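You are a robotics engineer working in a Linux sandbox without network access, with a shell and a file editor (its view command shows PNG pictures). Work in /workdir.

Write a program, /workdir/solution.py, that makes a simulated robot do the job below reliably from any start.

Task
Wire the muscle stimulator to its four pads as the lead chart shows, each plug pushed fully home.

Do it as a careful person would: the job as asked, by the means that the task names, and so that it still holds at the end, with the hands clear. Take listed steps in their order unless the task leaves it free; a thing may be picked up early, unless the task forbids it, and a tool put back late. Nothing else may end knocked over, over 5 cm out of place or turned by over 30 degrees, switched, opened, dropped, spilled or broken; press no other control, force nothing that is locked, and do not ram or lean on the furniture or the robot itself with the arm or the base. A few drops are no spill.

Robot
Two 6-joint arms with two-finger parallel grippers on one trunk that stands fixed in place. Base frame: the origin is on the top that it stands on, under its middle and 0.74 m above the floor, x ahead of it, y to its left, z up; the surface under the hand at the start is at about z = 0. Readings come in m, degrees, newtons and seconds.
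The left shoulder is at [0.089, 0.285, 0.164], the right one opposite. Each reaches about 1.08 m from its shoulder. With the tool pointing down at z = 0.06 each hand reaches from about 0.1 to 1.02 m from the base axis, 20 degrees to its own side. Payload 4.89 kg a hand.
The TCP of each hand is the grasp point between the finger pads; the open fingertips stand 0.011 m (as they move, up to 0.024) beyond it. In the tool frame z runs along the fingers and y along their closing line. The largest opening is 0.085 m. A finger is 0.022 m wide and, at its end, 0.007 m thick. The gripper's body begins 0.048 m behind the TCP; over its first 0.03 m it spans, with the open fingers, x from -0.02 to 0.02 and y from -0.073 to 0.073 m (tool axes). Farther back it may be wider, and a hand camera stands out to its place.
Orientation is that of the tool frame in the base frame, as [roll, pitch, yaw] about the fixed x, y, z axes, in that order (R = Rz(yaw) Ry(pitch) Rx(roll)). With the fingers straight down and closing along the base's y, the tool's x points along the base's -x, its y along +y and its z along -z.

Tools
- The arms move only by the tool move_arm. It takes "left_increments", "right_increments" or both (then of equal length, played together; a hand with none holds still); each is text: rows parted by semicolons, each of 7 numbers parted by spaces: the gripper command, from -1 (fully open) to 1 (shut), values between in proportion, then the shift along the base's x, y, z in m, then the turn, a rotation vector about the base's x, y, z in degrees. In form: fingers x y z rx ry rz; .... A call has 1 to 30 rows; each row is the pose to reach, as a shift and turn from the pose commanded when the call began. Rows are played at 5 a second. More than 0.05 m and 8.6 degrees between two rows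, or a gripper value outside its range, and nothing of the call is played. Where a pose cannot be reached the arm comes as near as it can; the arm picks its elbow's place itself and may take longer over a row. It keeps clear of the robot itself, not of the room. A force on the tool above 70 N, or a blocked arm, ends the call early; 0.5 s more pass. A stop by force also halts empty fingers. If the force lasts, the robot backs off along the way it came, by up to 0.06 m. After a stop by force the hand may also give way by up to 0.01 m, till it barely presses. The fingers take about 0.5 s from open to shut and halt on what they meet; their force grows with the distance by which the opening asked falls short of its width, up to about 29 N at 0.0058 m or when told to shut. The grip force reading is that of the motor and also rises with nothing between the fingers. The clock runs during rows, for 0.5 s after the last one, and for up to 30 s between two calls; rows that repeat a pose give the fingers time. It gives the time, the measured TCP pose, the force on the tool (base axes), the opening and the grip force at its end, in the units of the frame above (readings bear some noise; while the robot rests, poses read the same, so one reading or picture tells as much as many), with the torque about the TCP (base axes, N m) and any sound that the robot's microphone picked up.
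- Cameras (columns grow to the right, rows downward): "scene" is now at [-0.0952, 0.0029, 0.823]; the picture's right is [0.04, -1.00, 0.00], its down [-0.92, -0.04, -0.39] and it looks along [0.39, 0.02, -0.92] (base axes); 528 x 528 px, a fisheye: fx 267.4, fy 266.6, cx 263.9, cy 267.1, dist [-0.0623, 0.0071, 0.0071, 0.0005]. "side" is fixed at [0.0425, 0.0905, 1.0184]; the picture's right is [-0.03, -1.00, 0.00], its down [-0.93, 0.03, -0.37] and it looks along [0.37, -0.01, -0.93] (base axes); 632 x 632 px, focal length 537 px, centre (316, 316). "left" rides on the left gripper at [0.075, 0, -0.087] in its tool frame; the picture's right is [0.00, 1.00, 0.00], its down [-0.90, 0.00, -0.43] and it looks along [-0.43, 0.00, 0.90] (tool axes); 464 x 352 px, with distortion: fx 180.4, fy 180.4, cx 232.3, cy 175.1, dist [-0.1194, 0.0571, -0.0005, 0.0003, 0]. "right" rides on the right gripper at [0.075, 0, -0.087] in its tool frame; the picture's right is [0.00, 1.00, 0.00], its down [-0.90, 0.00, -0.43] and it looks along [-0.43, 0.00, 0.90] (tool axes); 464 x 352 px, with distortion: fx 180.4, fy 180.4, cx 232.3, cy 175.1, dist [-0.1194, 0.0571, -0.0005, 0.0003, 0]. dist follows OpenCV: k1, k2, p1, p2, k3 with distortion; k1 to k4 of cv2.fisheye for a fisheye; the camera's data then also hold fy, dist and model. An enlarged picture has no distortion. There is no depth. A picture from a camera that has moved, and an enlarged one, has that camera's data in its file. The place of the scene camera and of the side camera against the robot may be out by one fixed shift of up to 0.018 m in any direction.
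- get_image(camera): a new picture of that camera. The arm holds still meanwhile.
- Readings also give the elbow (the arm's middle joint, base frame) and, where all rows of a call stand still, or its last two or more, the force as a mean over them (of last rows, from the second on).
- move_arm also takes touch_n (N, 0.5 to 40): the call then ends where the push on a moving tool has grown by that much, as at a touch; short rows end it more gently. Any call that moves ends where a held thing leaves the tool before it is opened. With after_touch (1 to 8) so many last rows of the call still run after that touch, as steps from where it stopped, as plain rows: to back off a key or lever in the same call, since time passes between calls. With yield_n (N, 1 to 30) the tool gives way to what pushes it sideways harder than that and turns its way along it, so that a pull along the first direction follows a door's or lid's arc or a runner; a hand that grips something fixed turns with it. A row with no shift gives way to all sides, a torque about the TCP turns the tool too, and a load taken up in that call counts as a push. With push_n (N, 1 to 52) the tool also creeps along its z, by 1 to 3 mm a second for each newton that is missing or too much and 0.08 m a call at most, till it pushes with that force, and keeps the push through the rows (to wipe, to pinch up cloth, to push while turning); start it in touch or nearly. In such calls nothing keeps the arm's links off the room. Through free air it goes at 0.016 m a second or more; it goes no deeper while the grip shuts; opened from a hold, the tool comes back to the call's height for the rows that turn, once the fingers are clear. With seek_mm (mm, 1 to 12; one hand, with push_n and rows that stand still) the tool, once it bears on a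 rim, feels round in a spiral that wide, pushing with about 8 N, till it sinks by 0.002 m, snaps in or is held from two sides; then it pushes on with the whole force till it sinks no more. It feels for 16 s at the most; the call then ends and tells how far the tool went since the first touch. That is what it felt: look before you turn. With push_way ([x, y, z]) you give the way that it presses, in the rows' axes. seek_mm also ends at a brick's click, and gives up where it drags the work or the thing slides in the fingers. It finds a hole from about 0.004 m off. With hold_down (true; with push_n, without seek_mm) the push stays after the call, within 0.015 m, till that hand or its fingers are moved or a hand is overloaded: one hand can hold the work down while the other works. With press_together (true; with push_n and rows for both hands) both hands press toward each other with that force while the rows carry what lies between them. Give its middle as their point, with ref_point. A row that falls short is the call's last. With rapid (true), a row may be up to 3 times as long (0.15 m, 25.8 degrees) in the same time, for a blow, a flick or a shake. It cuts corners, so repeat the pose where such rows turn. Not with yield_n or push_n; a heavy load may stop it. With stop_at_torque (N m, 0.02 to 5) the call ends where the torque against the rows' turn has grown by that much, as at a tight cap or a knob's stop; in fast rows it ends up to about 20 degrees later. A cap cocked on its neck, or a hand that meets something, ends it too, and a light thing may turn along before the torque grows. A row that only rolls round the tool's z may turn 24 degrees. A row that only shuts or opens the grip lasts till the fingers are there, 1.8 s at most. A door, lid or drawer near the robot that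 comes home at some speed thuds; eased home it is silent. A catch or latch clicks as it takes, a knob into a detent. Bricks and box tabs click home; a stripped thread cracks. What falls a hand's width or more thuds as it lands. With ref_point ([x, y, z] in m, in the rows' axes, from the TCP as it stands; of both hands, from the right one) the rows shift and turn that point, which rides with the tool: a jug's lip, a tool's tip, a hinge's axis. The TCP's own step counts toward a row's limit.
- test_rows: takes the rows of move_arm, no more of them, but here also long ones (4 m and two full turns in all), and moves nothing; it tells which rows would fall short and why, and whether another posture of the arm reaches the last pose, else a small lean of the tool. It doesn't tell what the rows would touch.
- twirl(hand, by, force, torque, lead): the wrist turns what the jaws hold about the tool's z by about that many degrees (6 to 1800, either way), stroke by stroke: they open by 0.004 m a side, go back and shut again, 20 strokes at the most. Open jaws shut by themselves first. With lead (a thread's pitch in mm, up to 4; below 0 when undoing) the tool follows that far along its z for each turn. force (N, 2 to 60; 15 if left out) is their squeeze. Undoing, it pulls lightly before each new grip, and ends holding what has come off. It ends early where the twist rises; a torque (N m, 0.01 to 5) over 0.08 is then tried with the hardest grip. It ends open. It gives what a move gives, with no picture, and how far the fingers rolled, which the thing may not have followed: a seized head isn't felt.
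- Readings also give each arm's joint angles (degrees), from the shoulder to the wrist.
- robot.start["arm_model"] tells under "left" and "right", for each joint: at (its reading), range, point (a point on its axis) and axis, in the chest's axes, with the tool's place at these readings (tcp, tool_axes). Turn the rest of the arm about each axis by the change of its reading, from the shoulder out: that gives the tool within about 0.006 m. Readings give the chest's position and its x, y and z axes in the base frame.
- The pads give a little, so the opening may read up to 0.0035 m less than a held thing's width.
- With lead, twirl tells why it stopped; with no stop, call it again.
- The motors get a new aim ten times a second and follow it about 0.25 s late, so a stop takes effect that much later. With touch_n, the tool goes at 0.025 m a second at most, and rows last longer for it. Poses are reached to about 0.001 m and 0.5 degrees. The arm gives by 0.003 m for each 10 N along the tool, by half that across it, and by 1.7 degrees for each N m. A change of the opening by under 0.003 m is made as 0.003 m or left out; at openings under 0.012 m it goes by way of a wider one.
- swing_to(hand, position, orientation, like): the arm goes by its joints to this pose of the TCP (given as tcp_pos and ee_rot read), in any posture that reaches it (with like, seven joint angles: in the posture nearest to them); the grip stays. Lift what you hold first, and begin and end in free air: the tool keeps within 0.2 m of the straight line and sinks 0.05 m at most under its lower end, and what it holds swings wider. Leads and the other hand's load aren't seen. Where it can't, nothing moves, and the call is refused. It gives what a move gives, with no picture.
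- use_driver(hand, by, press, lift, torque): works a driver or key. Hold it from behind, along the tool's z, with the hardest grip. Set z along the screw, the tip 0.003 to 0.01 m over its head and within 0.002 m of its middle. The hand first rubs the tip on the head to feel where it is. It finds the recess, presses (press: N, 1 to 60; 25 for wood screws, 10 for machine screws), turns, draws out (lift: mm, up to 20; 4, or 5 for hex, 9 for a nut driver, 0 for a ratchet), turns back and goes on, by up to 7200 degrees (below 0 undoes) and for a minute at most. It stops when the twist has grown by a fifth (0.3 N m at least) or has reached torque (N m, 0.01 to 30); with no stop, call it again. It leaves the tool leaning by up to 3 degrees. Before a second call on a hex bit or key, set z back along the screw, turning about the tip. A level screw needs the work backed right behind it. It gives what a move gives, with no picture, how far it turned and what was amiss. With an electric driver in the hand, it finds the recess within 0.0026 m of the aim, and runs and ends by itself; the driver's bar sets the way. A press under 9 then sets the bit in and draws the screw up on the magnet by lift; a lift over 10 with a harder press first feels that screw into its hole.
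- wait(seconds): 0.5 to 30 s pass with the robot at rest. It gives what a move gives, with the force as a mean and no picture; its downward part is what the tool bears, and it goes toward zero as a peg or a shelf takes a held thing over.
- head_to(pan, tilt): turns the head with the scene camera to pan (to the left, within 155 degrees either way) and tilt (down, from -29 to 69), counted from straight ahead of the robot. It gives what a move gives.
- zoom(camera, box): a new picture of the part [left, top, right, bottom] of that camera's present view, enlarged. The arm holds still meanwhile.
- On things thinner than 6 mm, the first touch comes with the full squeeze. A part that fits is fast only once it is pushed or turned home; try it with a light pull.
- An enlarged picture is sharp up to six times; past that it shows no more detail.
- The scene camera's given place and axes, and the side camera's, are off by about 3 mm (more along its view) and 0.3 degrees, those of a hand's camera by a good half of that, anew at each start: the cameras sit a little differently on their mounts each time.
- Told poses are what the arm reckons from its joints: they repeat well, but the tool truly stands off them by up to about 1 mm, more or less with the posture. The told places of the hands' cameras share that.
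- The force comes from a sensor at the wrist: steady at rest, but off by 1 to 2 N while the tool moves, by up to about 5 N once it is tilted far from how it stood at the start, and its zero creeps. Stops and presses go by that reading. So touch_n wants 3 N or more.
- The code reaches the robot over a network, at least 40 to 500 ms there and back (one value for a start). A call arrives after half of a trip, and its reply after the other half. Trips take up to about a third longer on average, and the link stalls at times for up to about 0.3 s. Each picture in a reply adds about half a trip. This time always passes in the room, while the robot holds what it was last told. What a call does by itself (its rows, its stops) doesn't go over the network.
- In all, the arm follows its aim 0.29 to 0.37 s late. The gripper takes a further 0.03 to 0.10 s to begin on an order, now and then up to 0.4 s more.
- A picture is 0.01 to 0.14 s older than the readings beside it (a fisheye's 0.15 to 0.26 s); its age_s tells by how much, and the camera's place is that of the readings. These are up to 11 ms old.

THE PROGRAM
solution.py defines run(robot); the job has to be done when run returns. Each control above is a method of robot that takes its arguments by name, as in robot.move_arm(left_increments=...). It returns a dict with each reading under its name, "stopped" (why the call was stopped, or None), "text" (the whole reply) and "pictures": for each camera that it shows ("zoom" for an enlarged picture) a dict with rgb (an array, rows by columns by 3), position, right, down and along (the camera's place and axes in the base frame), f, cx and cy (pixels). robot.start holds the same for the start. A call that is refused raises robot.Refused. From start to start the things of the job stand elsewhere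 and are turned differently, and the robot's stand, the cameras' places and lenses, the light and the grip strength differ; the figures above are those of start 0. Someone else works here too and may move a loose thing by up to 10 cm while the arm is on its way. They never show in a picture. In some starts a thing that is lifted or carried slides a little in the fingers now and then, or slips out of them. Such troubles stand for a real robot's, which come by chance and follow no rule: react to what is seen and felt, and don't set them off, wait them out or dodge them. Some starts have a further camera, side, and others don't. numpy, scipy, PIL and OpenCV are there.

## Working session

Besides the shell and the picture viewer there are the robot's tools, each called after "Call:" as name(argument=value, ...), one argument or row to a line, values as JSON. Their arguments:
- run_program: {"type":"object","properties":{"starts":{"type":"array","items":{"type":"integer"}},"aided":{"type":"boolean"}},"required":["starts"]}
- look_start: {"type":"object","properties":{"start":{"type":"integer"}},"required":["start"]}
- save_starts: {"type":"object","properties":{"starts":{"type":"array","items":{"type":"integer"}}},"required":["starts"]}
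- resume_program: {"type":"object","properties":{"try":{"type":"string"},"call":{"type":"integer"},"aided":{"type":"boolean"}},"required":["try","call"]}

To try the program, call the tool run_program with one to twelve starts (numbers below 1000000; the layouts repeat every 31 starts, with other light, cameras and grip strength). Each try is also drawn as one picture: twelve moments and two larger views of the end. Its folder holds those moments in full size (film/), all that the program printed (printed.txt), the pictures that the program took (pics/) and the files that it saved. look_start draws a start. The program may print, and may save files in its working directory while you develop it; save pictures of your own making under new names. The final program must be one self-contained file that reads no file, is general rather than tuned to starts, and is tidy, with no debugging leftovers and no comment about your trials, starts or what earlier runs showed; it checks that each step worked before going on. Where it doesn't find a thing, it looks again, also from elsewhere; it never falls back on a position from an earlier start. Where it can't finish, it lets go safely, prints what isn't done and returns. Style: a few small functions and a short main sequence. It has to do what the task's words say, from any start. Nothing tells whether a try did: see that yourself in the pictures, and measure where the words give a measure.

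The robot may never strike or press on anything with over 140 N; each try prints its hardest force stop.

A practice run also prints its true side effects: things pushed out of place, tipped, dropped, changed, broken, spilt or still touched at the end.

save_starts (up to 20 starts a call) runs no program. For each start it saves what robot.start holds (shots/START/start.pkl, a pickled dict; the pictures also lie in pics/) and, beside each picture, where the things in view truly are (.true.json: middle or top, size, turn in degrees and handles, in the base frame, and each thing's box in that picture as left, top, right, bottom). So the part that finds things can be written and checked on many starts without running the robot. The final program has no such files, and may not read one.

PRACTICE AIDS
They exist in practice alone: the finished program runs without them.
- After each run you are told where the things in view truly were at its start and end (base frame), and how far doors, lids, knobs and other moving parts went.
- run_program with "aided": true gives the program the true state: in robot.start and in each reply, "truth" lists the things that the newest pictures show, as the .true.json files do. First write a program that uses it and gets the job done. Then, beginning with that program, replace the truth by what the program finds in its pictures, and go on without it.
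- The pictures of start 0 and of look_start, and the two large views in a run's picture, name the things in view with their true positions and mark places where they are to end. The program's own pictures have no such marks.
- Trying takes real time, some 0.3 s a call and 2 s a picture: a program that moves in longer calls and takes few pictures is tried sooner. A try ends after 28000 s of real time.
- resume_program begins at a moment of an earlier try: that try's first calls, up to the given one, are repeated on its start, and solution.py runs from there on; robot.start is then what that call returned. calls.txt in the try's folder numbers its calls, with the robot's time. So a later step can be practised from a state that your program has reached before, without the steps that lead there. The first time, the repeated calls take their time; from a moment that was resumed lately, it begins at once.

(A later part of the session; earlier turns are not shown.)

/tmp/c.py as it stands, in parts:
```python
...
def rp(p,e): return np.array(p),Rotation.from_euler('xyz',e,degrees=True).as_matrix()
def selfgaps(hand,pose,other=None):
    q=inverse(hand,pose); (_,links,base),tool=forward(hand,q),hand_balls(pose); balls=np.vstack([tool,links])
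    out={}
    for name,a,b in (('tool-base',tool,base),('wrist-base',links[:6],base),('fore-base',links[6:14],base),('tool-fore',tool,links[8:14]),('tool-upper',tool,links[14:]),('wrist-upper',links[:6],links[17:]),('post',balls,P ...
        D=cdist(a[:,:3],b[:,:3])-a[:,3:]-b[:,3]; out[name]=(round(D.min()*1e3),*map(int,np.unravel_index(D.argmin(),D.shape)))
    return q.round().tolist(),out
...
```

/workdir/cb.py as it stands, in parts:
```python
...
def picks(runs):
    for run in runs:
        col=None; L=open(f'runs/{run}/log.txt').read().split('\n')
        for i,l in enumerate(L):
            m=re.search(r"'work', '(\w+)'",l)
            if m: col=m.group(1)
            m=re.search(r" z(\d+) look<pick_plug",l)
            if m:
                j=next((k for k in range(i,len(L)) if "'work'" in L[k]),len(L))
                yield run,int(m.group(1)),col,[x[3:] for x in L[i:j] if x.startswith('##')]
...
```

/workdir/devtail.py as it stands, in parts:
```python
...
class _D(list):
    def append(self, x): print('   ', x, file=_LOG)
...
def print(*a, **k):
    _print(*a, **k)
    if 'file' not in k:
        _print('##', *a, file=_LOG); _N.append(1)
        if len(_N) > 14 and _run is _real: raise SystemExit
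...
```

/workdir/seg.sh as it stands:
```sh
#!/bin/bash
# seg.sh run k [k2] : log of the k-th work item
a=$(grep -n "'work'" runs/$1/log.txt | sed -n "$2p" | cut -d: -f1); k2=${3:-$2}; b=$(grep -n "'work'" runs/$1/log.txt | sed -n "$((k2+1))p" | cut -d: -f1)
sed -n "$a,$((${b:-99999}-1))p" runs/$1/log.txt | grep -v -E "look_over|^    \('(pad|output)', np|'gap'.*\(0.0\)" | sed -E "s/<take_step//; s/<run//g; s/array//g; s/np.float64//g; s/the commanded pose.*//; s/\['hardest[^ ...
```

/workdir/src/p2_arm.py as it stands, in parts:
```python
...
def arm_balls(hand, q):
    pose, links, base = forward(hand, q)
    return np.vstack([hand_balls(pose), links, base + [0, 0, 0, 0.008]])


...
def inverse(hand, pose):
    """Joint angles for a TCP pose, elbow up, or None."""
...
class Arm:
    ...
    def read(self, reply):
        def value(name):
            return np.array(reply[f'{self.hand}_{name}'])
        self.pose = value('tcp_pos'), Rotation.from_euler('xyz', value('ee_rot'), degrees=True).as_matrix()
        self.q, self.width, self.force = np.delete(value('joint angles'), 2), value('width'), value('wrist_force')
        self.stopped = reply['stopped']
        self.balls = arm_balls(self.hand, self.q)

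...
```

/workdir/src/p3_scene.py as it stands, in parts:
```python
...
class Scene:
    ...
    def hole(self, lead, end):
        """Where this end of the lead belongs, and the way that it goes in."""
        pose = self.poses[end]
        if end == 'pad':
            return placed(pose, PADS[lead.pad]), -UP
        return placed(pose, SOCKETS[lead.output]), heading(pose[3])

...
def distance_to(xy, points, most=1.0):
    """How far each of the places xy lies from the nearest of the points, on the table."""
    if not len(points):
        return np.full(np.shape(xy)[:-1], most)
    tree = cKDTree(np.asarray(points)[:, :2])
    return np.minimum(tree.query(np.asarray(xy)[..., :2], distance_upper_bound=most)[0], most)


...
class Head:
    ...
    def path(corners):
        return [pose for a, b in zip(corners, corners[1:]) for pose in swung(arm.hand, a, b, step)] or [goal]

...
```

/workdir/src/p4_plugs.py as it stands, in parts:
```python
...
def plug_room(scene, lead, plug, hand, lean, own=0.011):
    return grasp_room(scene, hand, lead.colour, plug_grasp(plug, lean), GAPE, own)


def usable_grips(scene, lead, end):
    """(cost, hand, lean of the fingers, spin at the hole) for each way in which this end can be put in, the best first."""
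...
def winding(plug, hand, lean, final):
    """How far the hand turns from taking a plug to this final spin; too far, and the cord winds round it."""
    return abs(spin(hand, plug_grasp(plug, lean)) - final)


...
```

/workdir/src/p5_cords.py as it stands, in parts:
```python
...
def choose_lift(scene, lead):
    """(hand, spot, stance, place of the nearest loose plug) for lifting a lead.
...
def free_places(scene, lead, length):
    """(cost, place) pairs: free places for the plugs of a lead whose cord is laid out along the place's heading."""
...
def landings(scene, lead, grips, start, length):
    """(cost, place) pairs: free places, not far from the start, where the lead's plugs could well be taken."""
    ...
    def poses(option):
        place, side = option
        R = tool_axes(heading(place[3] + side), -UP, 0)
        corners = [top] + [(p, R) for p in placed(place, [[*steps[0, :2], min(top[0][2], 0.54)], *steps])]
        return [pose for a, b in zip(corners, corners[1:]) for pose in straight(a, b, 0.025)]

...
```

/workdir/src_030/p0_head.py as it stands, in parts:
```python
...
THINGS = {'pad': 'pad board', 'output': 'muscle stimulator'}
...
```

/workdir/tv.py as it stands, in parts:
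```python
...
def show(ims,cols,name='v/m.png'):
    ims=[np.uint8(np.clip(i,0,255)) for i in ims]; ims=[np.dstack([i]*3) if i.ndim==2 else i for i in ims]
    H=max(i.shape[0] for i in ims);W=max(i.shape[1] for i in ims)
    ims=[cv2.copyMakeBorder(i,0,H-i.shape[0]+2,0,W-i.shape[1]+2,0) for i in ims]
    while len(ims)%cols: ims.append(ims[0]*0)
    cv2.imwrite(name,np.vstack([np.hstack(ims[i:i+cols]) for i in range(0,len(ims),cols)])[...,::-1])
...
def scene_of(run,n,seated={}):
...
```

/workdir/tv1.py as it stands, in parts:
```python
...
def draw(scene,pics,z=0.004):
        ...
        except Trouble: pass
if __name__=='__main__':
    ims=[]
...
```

View /workdir/runs/033_start4/film.png

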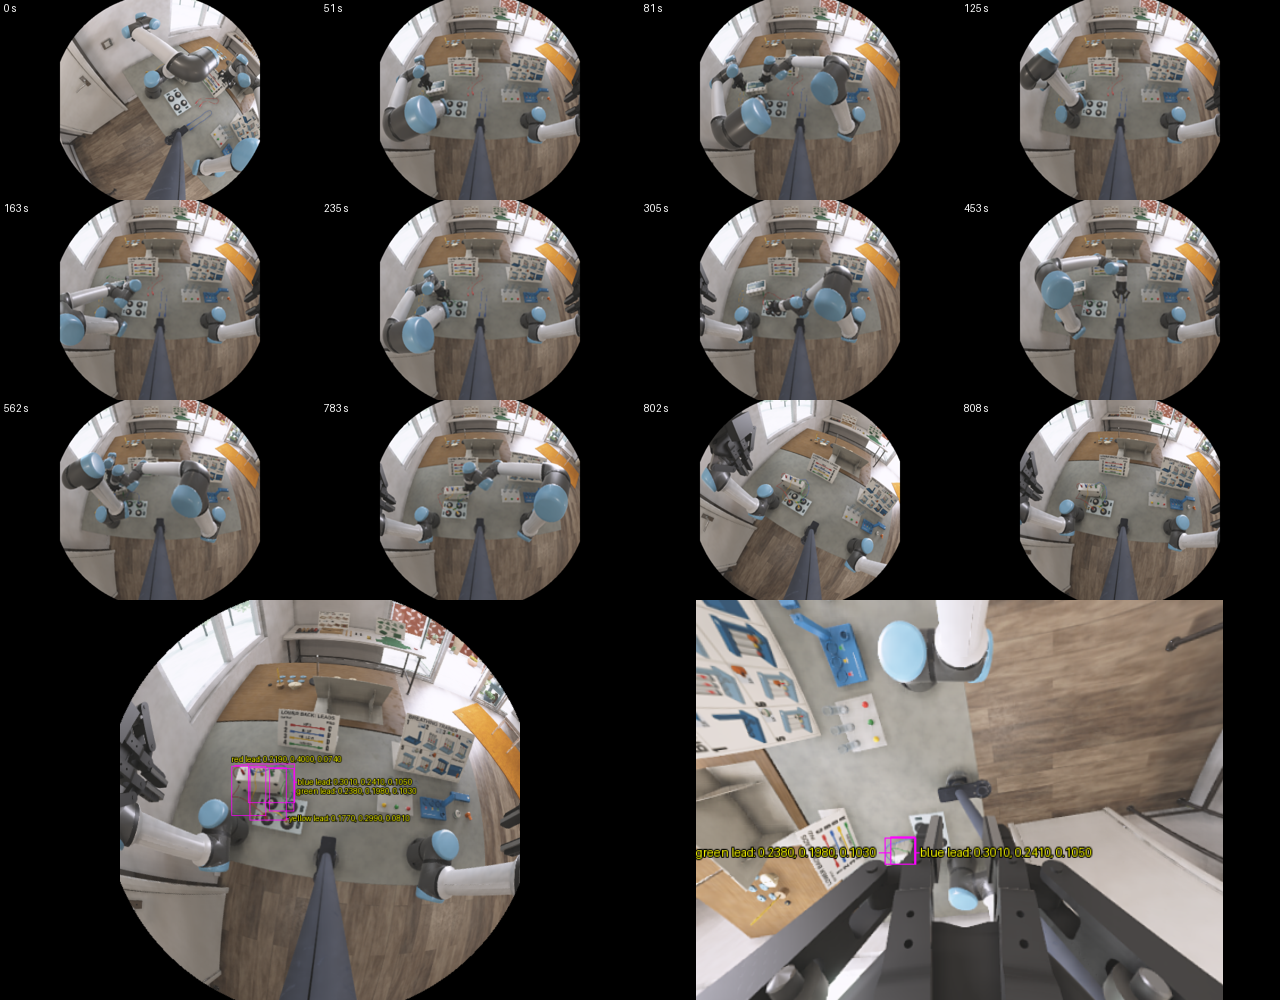

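```bash
cd /workdir && W=170 ./seg.sh 033_start14 3 6 | grep -v "'plug'\|travel\|look<\|ease_off" | head -90
```

```text
 ('work', 'green', ['pad', 'output'], 'plug_in', ([ 0.3345, 0.73 , 0. , 170. ]), ('output', 'left', 7))
74 t188 come_down<pick_plug<plug_in l [0.3446 0.7252 0.0467] [180, -7, 164] F [-0.4, 1.0, 0.0] w 0.0258 0.0 
75 t190 come_down<pick_plug<plug_in l [0.3424 0.7261 0.0253] [180, -7, 164] F [-0.6, 0.7, 0.2] w 0.0258 0.1 
 ('hold', ([ 0.0067, -0. , 0.019 ]), ([0.9931, 0. , 0.1169]))
77 t192 grip<take<pick_plug l [0.3424 0.7261 0.0262] [180, -7, 164] F [0.3, 0.5, 2.2] w 0.0122 40.3 
78 t194 pick_plug<plug_in l [0.3428 0.7254 0.1047] [180, -7, 164] F [0.1, 1.2, -0.9] w 0.0122 41.0 
 ('aside', 0.01, -0.04, 0.1)
 ('flat', (1.0), ([ 0.3458, 0.4369, 0.0015, 4.573 , -0.0382, -0.0044]))
83 t204 take_aim<plug_in l [0.2853 0.3552 0.1203] [-145, -6, 0] F [-0.7, 0.6, -0.4] w 0.0122 40.8 
 ('flat', (0.99), ([ 0.3454, 0.4366, 0.0016, 4.5546, -0.1375, 0.0287]))
 ('aside', 1.07, 1.02, -0.9)
86 t206 plug_in l [0.2486 0.3533 0.0535] [-145, -6, 0] F [0.1, 0.8, -0.9] w 0.0122 41.5 
87 t207 find_hole<plug_in l [0.2582 0.3542 0.0533] [-145, -6, 0] F [-0.7, 0.1, -1.5] w 0.0122 40.8 
88 t210 find_hole<plug_in l [0.2656 0.355 0.053 ] [-145, -6, 1] F [1.4, 1.2, -2.1] w 0.0122 40.6 row 10 (left hand): TOUCH; the 
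 ('peck', (0, 0), 5.1, (([0.0059, 0.001 , 0.0189]), ([0.9931, 0. , 0.1169])))
91 t220 brace<push_home<plug_in r [0.3701 0.4326 0.1188] [165, 0, -180] F [0.3, 0.3, 0.3] w 0.0122 0.0 
92 t223 bear_down<push_home<plug_in r [0.3701 0.4305 0.0996] [165, 0, 180] F [-5.1, -16.2, 41.1] w 0.0129 3.1 
93 t225 push_home<plug_in l [0.2689 0.3551 0.0533] [-144, -5, 1] F [-10.8, -0.2, 1.2] w 0.0122 41.0 oF [-5.8, -20.0, 41.1] 
94 t226 push_home<plug_in l [0.269 0.3551 0.0533] [-144, -5, 1] F [-10.8, 0.1, 1.0] w 0.0122 40.6 oF [-6.0, -20.3, 40.9] 
 ('pushed', 8.3, ([-5.6765, -0.3955, 0.2466]))
95 t228 grip<push_home<plug_in l [0.269 0.3551 0.0537] [-144, -5, 1] F [-0.8, 0.0, -0.7] w 0.0163 0.1 oF [-5.7, -20.5, 40.6] 
96 t229 grip<push_home<plug_in l [0.2689 0.355 0.0534] [-144, -5, 1] F [-1.4, 0.2, 1.1] w 0.0122 40.4 oF [-5.8, -20.8, 41.1] 
97 t232 bear_down<push_home<plug_in r [0.3705 0.4285 0.0983] [165, 0, 180] F [-6.0, -22.8, 42.1] w 0.0141 5.8 
98 t233 push_home<plug_in l [0.269 0.3551 0.0536] [-145, -5, 1] F [-7.1, 0.8, 1.1] w 0.0122 41.3 oF [-6.1, -20.9, 41.3] 
99 t234 push_home<plug_in l [0.269 0.3551 0.0536] [-145, -5, 1] F [-7.3, 0.7, 0.9] w 0.0122 41.2 oF [-5.8, -20.9, 41.1] 
 ('pushed', 8.3, ([-5.7212, -0.4373, 0.0448]))
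100 t236 grip<push_home<plug_in l [0.2692 0.355 0.0539] [-145, -5, 1] F [-0.8, 1.2, -0.7] w 0.0163 0.0 oF [-5.8, -21.0, 41.2] 
101 t237 grip<push_home<plug_in l [0.2692 0.3549 0.0536] [-145, -5, 1] F [-1.1, 0.9, 0.7] w 0.0122 40.9 oF [-5.9, -21.5, 41.2] 
102 t241 bear_down<push_home<plug_in r [0.3714 0.4322 0.0965] [164, 0, 180] F [-1.7, -4.7, 32.3] w 0.011 0.1 
103 t242 push_home<plug_in l [0.2692 0.3548 0.0534] [-145, -5, 1] F [-8.3, 0.3, 0.1] w 0.0122 41.0 oF [-3.8, -11.1, 39.5] 
104 t243 push_home<plug_in l [0.2692 0.3548 0.0534] [-145, -5, 1] F [-8.0, 0.2, 0.1] w 0.0122 40.4 oF [-3.6, -10.8, 39.6] 
 ('pushed', 8.5, ([-5.5252, -0.2032, 0.0115]))
105 t245 grip<let_go<push_home l [0.2692 0.3548 0.0537] [-145, -5, 1] F [-1.4, 1.3, -0.7] w 0.0262 0.1 oF [-3.8, -10.8, 39.8] 
106 t246 let_go<push_home<plug_in l [0.2694 0.3425 0.0706] [-145, -5, 1] F [0.1, 1.4, -0.8] w 0.0262 0.0 oF [-3.7, -10.8, 39.7] 
109 t251 grip<let_go<withdraw l [0.2695 0.3424 0.0704] [-145, -5, 1] F [0.0, 1.7, -1.2] w 0.0262 0.0 
110 t253 let_go<withdraw l [0.2667 0.3188 0.1631] [-145, -5, 1] F [-0.9, 0.3, -0.8] w 0.0262 0.1 
 ('flat', (0.99), ([ 0.3459, 0.4392, 0.0016, 4.2537, -0.1817, -0.3142]))
 ('seat', 'green', 0.92, 4.8, 0.22)
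 ('work', 'green', ['pad', 'output'], 'push_again', ([0.2945, 0.3712, 0.036 ]), '')
 ('flat', (1.0), ([ 0.3457, 0.4372, 0.0015, 4.6001, -0.0609, 0.0234]))
121 t279 take_aim<push_again l [0.2859 0.3565 0.1213] [-145, -6, 1] F [-1.0, 0.0, -0.4] w 0.0262 0.2 
 ('flat', (0.99), ([ 0.3455, 0.4364, 0.0016, 4.6406, -0.1245, 0.0299]))
123 t280 push_again l [0.2671 0.3312 0.0856] [-145, -6, 1] F [-0.3, 0.6, -0.9] w 0.0262 0.1 
124 t283 push_again l [0.2706 0.3547 0.0531] [-145, -6, 1] F [-0.3, 0.1, -0.5] w 0.0262 0.1 
125 t284 grip<push_again l [0.2704 0.3549 0.0532] [-145, -6, 1] F [-0.9, 3.9, 0.2] w 0.0122 40.8 
128 t296 brace<push_home<push_again r [0.3703 0.433 0.1182] [165, 0, -180] F [0.5, -0.1, 0.2] w 0.0125 0.1 
129 t298 bear_down<push_home<push_again r [0.3702 0.4298 0.0988] [165, 0, -180] F [-5.8, -19.0, 38.9] w 0.0141 5.4 
130 t300 push_home<push_again l [0.2699 0.3548 0.0535] [-145, -5, 1] F [-6.4, 1.5, 0.4] w 0.0122 40.6 oF [-4.7, -8.6, 36.8] 
131 t302 push_home<push_again l [0.27 0.3548 0.0535] [-145, -5, 1] F [-7.1, 1.6, 0.5] w 0.0122 41.1 oF [-2.8, -7.2, 41.3] 
 ('pushed', 9.2, ([-4.8464, -0.4136, -0.0758]))
132 t303 grip<push_home<push_again l [0.2702 0.3549 0.0539] [-145, -5, 1] F [-1.0, 0.9, -0.8] w 0.0175 0.0 oF [-2.8, -6.3, 41.1] row 1 (right hand): the held thing left t
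133 t305 grip<push_home<push_again l [0.2702 0.3549 0.054 ] [-145, -5, 1] F [-0.9, 0.7, -1.0] w 0.0122 40.5 oF [-2.9, -6.2, 41.3] 
134 t307 bear_down<push_home<push_again r [0.3713 0.4343 0.0961] [164, 0, -180] F [-2.5, -4.9, 40.4] w 0.0118 4.1 
135 t308 push_home<push_again l [0.2702 0.3549 0.054 ] [-145, -5, 1] F [-1.3, 0.6, -0.6] w 0.0122 40.9 oF [-2.4, -4.6, 40.2] 
 ('pushed', 9.4, ([-4.6387, -0.8062, -0.4336]))
136 t310 grip<push_home<push_again l [0.2702 0.3549 0.0543] [-145, -5, 1] F [-1.0, 1.0, -1.1] w 0.0175 0.0 oF [-2.4, -4.6, 40.5] 
137 t312 grip<push_home<push_again l [0.2702 0.3547 0.054 ] [-144, -5, 1] F [-1.4, 0.4, 0.5] w 0.0122 40.5 oF [-2.5, -4.9, 40.5] 
138 t314 bear_down<push_home<push_again r [0.3713 0.4343 0.0961] [163, 0, -180] F [-2.8, -5.1, 41.9] w 0.0118 4.6 
139 t315 push_home<push_again l [0.2702 0.3547 0.0539] [-145, -5, 1] F [-1.1, -0.2, 0.2] w 0.0122 40.9 oF [-2.7, -5.3, 42.0] 
 ('pushed', 9.4, ([-4.6113, -0.5741, -0.5208]))
140 t316 grip<let_go<push_home l [0.2702 0.3547 0.0543] [-144, -5, 1] F [-1.2, 0.8, -0.6] w 0.0262 0.0 oF [-2.6, -5.3, 41.9] 
141 t318 let_go<push_home<push_again l [0.2691 0.3438 0.0698] [-144, -5, 1] F [-0.4, 1.2, -1.3] w 0.0262 0.1 oF [-2.7, -5.2, 41.8] 
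144 t322 grip<let_go<withdraw l [0.2692 0.3438 0.0694] [-145, -5, 1] F [-0.4, 1.0, -1.1] w 0.0262 0.0 
145 t324 let_go<withdraw l [0.2658 0.3209 0.1612] [-145, -5, 1] F [-0.2, 0.2, -0.1] w 0.0262 0.1 
 ('flat', (0.99), ([ 0.346 , 0.4394, 0.0015, 4.2966, -0.164 , -0.3087]))
 ('seat', 'green', 0.9, 5.5, 0.15)
 ('work', 'green', ['pad', 'output'], 'push_again', ([0.2945, 0.3712, 0.036 ]), '')
 ('flat', (1.0), ([ 0.346 , 0.4371, 0.0012, 4.619 , -0.0594, 0.0028]))
156 t350 take_aim<push_again l [0.2862 0.3566 0.1204] [-145, -5, 1] F [0.4, 0.3, -0.7] w 0.0262 0.0 
 ('flat', (0.99), ([ 0.3455, 0.4366, 0.0016, 4.6644, -0.1241, 0.0206]))
158 t352 push_again l [0.2665 0.3317 0.086 ] [-145, -5, 1] F [0.0, 0.8, -0.1] w 0.0262 0.0 
159 t355 push_again l [0.2696 0.3549 0.0529] [-145, -5, 1] F [-1.2, 1.5, -0.9] w 0.0262 0.0 
160 t356 grip<push_again l [0.2694 0.3551 0.0532] [-145, -6, 1] F [-1.8, 3.2, 1.0] w 0.0122 41.2 
163 t368 brace<push_home<push_again r [0.3708 0.4329 0.1176] [165, 0, -180] F [0.5, 0.0, 0.4] w 0.0133 0.0 
164 t371 bear_down<push_home<push_again r [0.3706 0.4312 0.1002] [165, 0, -180] F [-5.0, -12.5, 39.4] w 0.011 0.9 
165 t373 push_home<push_again l [0.2708 0.3549 0.0535] [-145, -5, 1] F [-12.9, -0.3, 5.5] w 0.0122 40.8 oF [-5.3, -13.9, 41.2] 
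166 t374 push_home<push_again l [0.2708 0.3549 0.0535] [-145, -5, 1] F [-12.5, -0.2, 5.3] w 0.0122 40.5 oF [-5.2, -14.0, 41.2] 
 ('pushed', 10.0, ([-4.0406, -0.354 , -0.0312]))
167 t375 grip<push_home<push_again l [0.2708 0.3549 0.0532] [-145, -5, 1] F [-0.2, 0.6, -0.1] w 0.0175 0.0 oF [-5.2, -13.7, 41.3] 
168 t377 grip<push_home<push_again l [0.2706 0.355 0.0533] [-145, -5, 1] F [-1.2, 0.9, -0.3] w 0.0122 40.7 oF [-5.1, -13.4, 41.4] 
169 t379 bear_down<push_home<push_again r [0.3706 0.4317 0.1003] [165, 0, -180] F [-5.3, -13.0, 41.4] w 0.011 0.9 
170 t381 push_home<push_again l [0.2706 0.3551 0.0533] [-144, -5, 1] F [-11.4, 0.4, 1.3] w 0.0122 41.1 oF [-5.1, -13.1, 41.3] 
171 t382 push_home<push_again l [0.2706 0.3551 0.0532] [-144, -5, 1] F [-11.5, 0.7, 1.4] w 0.0122 40.8 oF [-4.8, -13.1, 41.4] 
 ('pushed', 9.8, ([-4.1896, -0.3653, 0.2986]))
172 t383 grip<push_home<push_again l [0.2706 0.3552 0.0536] [-144, -5, 1] F [-0.4, 0.6, -0.1] w 0.0175 0.0 oF [-4.7, -13.2, 41.4] 
173 t385 grip<push_home<push_again l [0.2706 0.3551 0.0533] [-144, -5, 1] F [-0.1, 1.3, 1.2] w 0.0122 40.6 oF [-4.9, -13.2, 41.2] 
174 t387 bear_down<push_home<push_again r [0.3707 0.4313 0.0999] [165, 0, -180] F [-5.0, -14.3, 40.9] w 0.011 1.0 
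175 t389 push_home<push_again l [0.2707 0.3551 0.0533] [-145, -5, 1] F [-10.7, 0.5, 1.9] w 0.0122 40.6 oF [-5.0, -13.1, 41.2] 
176 t390 push_home<push_again l [0.2707 0.3552 0.0533] [-145, -5, 1] F [-10.4, 0.7, 1.8] w 0.0122 41.0 oF [-4.7, -13.2, 41.1] 
 ('pushed', 9.9, ([-4.106 , -0.5062, 0.2972]))
```

```bash
cd /workdir && cat > sv.py <<'E'
# sv.py run item... : top views of the surveys before these work items
from tv1 import *
import re
def state(run,k):
    L=open(f'runs/{run}/log.txt').read().split('\n'); W=[i for i,l in enumerate(L) if "'work'" in l]+[len(L)-1]; i=W[k-1]
    Zs=[(j,int(re.search(r' z(\d+)',L[j]).group(1))) for j in range(i) if 'look<look_over<survey' in L[j]][-3:]
    seated={}; end=None; fl=0
    for l in L[Zs[0][0]:i]:
        if "('flat'" in l:
            y=eval(re.search(r'array\((\[.*\])\)',l).group(1)); end=y
        m=re.search(r"'seat', '(\w+)', ([-\d.]+)",l)
        if m and float(m.group(2))>0.4: seated.setdefault(m.group(1),[]).append(end)
    sc,pics=scene_of(run,Zs[0][1])
    seated={c:['pad' if abs(y[1]-sc.poses['pad'][1])<0.05 else 'output' for y in v] for c,v in seated.items()}
    return scene_of(run,Zs[0][1],seated)
if __name__=='__main__':
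    ims=[]; run=sys.argv[1]
    for a in sys.argv[2:]:
        if ':' in a: run,a=a.split(':')
        sc,pics=state(run,int(a)); im=draw(sc,pics)[20:,70:680].copy(); cv2.putText(im,f'{run} {a}',(3,14),0,0.5,(255,255,0),1); ims.append(im)
    show(ims,2 if len(ims)<7 else 3)
E
python sv.py 033_start14 9 11 14 20 033_start20:3 6 7 10 16
```

```text
(no output)
```

View /workdir/v/m.png

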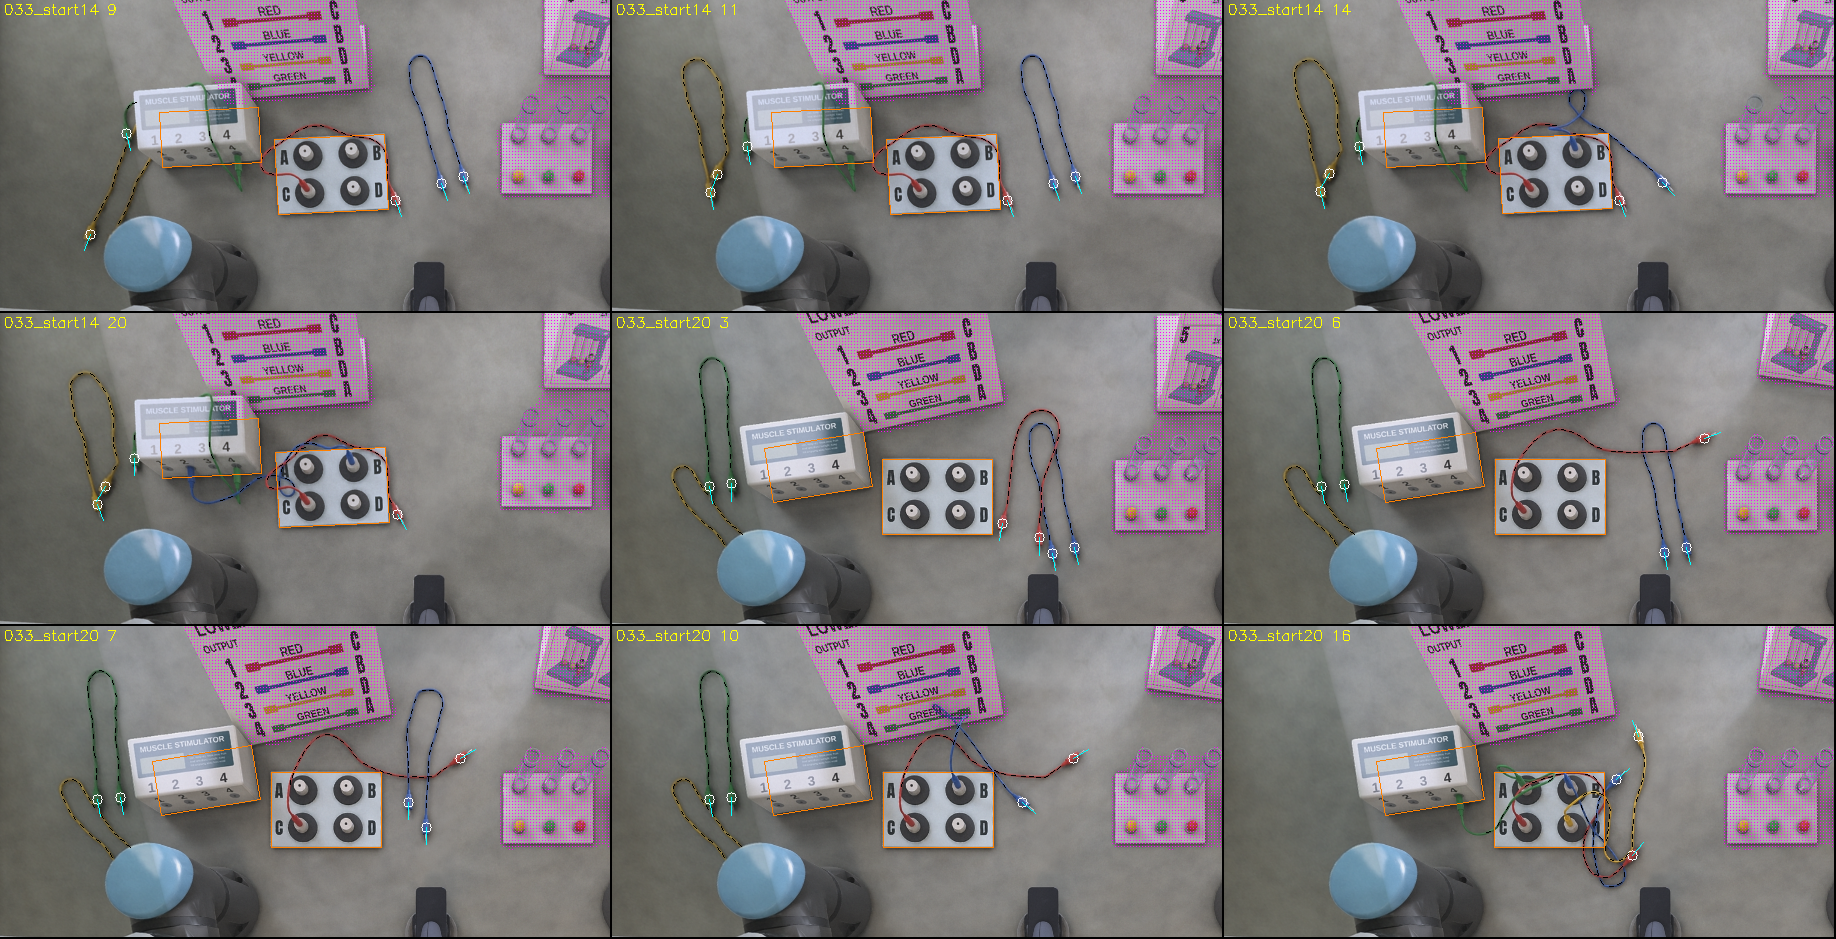

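```bash
cd /workdir && cat > /tmp/d.py <<'E'
import sys; sys.path.insert(0,'/tmp')
from c import *
def G(l,r):
    a,b=arm_balls('left',inverse('left',rp(*l))),arm_balls('right',inverse('right',rp(*r)))
    D=cdist(a[:,:3],b[:,:3])-a[:,3:]-b[:,3]; return round(D.min()*1e3),tuple(map(int,np.unravel_index(D.argmin(),D.shape))),inverse('left',rp(*l)).round()
for z in (0.1188,0.0996,0.075):
    print(G(([0.2702,0.3549,0.0536],[-145,-5,1]),([0.3705,0.43,z],[165,0,180])))
print(selfgaps('left',rp([0.2702,0.3549,0.0536],[-145,-5,1])))
print(selfgaps('left',rp([0.2678,0.0471,0.0768],[-180,55,135])))
print(selfgaps('left',rp([0.2678,0.0471,0.1],[-180,55,135])))
from sv import state
for run,k,col in (('033_start20',6,'red'),('033_start20',11,'blue'),('033_start14',10,'red'),('033_start4',5,'green')):
    sc,pics=state(run,k); lead=next(l for l in sc.leads if l.colour==col); lead.moved=True
    end=[e for e in THINGS if e not in lead.seated][0]
    grips={end:usable_grips(sc,lead,end)}; print(run,k,col,end,[(round(c*1e3),h,l,round(s)) for c,h,l,s in grips[end]])
    pl=sc.plugs[col]; print(' plug',[p.round(2).tolist() for p in pl],[(round(winding(pl[0],h,l,s)),round(plug_room(sc,lead,pl[0],h,l)*1e3)) for c,h,l,s in grips[end]])
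    hand,spot,stance,plug=choose_lift(sc,lead); print(' lift',hand,spot.round(2).tolist(),stance,float(distance_to(spot,[plug])))
    hang=float(distance_to(spot,[plug])); fp=free_places(sc,lead,hang+0.02); L=landings(sc,lead,grips,spot,hang+0.02)
    print(' free',len(fp),'landings',len(L),[(round(c*1e3),p[[0,1,3]].round(2).tolist(),round(float(distance_to(p,[sc.hole(lead,*lead.seated)[0]])),2)) for c,p in sorted(L,key=lambda t:t[0])[:8]])
E
python /tmp/d.py
```

```text
(28, (25, 14), array([  18.,  -11.,  155.,  135.,  124., -157.]))
(22, (20, 22), array([  18.,  -11.,  155.,  135.,  124., -157.]))
(11, (20, 22), array([  18.,  -11.,  155.,  135.,  124., -157.]))
([18.0, -11.0, 155.0, 135.0, 124.0, -157.0], {'tool-base': (123, 16, 1), 'wrist-base': (66, 5, 4), 'fore-base': (66, 0, 4), 'tool-fore': (154, 19, 0), 'tool-upper': (163, 19, 8), 'wrist-upper': (70, 2, 5), 'post': (179, 36, 14)})
([40.0, 35.0, 160.0, 249.0, 86.0, -3.0], {'tool-base': (145, 19, 8), 'wrist-base': (40, 5, 3), 'fore-base': (40, 0, 3), 'tool-fore': (78, 19, 0), 'tool-upper': (96, 19, 6), 'wrist-upper': (39, 2, 5), 'post': (121, 13, 20)})
([40.0, 26.0, 160.0, 241.0, 86.0, -3.0], {'tool-base': (148, 19, 8), 'wrist-base': (41, 5, 3), 'fore-base': (40, 0, 3), 'tool-fore': (87, 19, 0), 'tool-upper': (108, 19, 7), 'wrist-upper': (36, 2, 5), 'post': (127, 13, 20)})
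033_start20 6 red output [(9, 'left', -20, -186), (13, 'left', -12, -182)]
 plug [[0.37, -0.1, 0.0, 290.0]] [(75, -10), (72, -7)]
 lift left [0.34, -0.02, 0.0, 90.0] (0, 20) 0.09180327799619313
 free 460 landings 51 [(26, [0.51, -0.04, 150.0], 0.42), (27, [0.44, -0.09, 135.0], 0.41), (28, [0.49, -0.04, 150.0], 0.4), (30, [0.49, -0.01, 150.0], 0.38), (30, [0.46, -0.04, 135.0], 0.38), (32, [0.46, -0.06, 120.0], 0.4), (35, [0.51, -0.01, 150.0], 0.4), (35, [0.41, -0.11, 120.0], 0.42)]
033_start20 11 blue output [(12, 'left', -20, -193)]
 plug [[0.31, 0.08, 0.0, 310.0]] [(193, -1000)]
 lift right [0.16, 0.08, 0.0, 30.0] (180, 0) 0.15486463302500242
 free 580 landings 92 [(31, [0.22, -0.04, 30.0], 0.22), (36, [0.19, -0.06, 0.0], 0.25), (37, [0.36, 0.01, 90.0], 0.17), (38, [0.54, -0.06, 150.0], 0.34), (38, [0.51, -0.06, 150.0], 0.32), (38, [0.49, -0.06, 150.0], 0.3), (38, [0.56, -0.09, 150.0], 0.37), (38, [0.54, -0.09, 150.0], 0.36)]
033_start14 10 red output [(4, 'left', -5, -180), (6, 'left', -12, -178), (7, 'left', -20, -177), (8, 'left', 7, -180)]
 plug [[0.22, 0.07, 0.0, 200.0]] [(160, -3), (159, -3), (158, -3), (161, -3)]
 lift right [0.32, 0.09, 0.0, 30.0] (-20, 20) 0.1058453571136994
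 free 462 landings 62 [(6, [0.14, -0.11, 60.0], 0.37), (11, [0.14, -0.09, 60.0], 0.34), (14, [0.14, -0.06, 45.0], 0.32), (16, [0.16, -0.06, 45.0], 0.31), (17, [0.14, -0.14, 60.0], 0.39), (17, [0.14, -0.11, 30.0], 0.37), (17, [0.14, -0.16, 60.0], 0.42), (21, [0.16, -0.09, 60.0], 0.34)]
033_start4 5 green pad [(0, 'right', 48, 83), (1, 'right', 42, 80), (2, 'right', 55, 85), (3, 'right', 36, 78), (4, 'left', 48, -49), (6, 'left', 42, -52), (6, 'left', 55, -139), (8, 'left', 36, -74)]
 plug [[0.24, 0.3, 0.0, 20.0]] [(128, -37), (128, -26), (130, -55), (128, -17), (49, -1000), (52, -1000), (139, -1000), (74, -1000)]
 lift left [0.28, 0.28, 0.0, 90.0] (0, 0) 0.04218877487043847
 free 853 landings 204 [(6, [0.54, 0.56, -135.0], 0.31), (7, [0.56, 0.56, -135.0], 0.33), (7, [0.54, 0.59, -135.0], 0.33), (7, [0.56, 0.59, -135.0], 0.34), (7, [0.54, 0.61, -135.0], 0.35), (7, [0.49, 0.66, -120.0], 0.36), (7, [0.56, 0.61, -135.0], 0.36), (8, [0.54, 0.56, -150.0], 0.31)]
```

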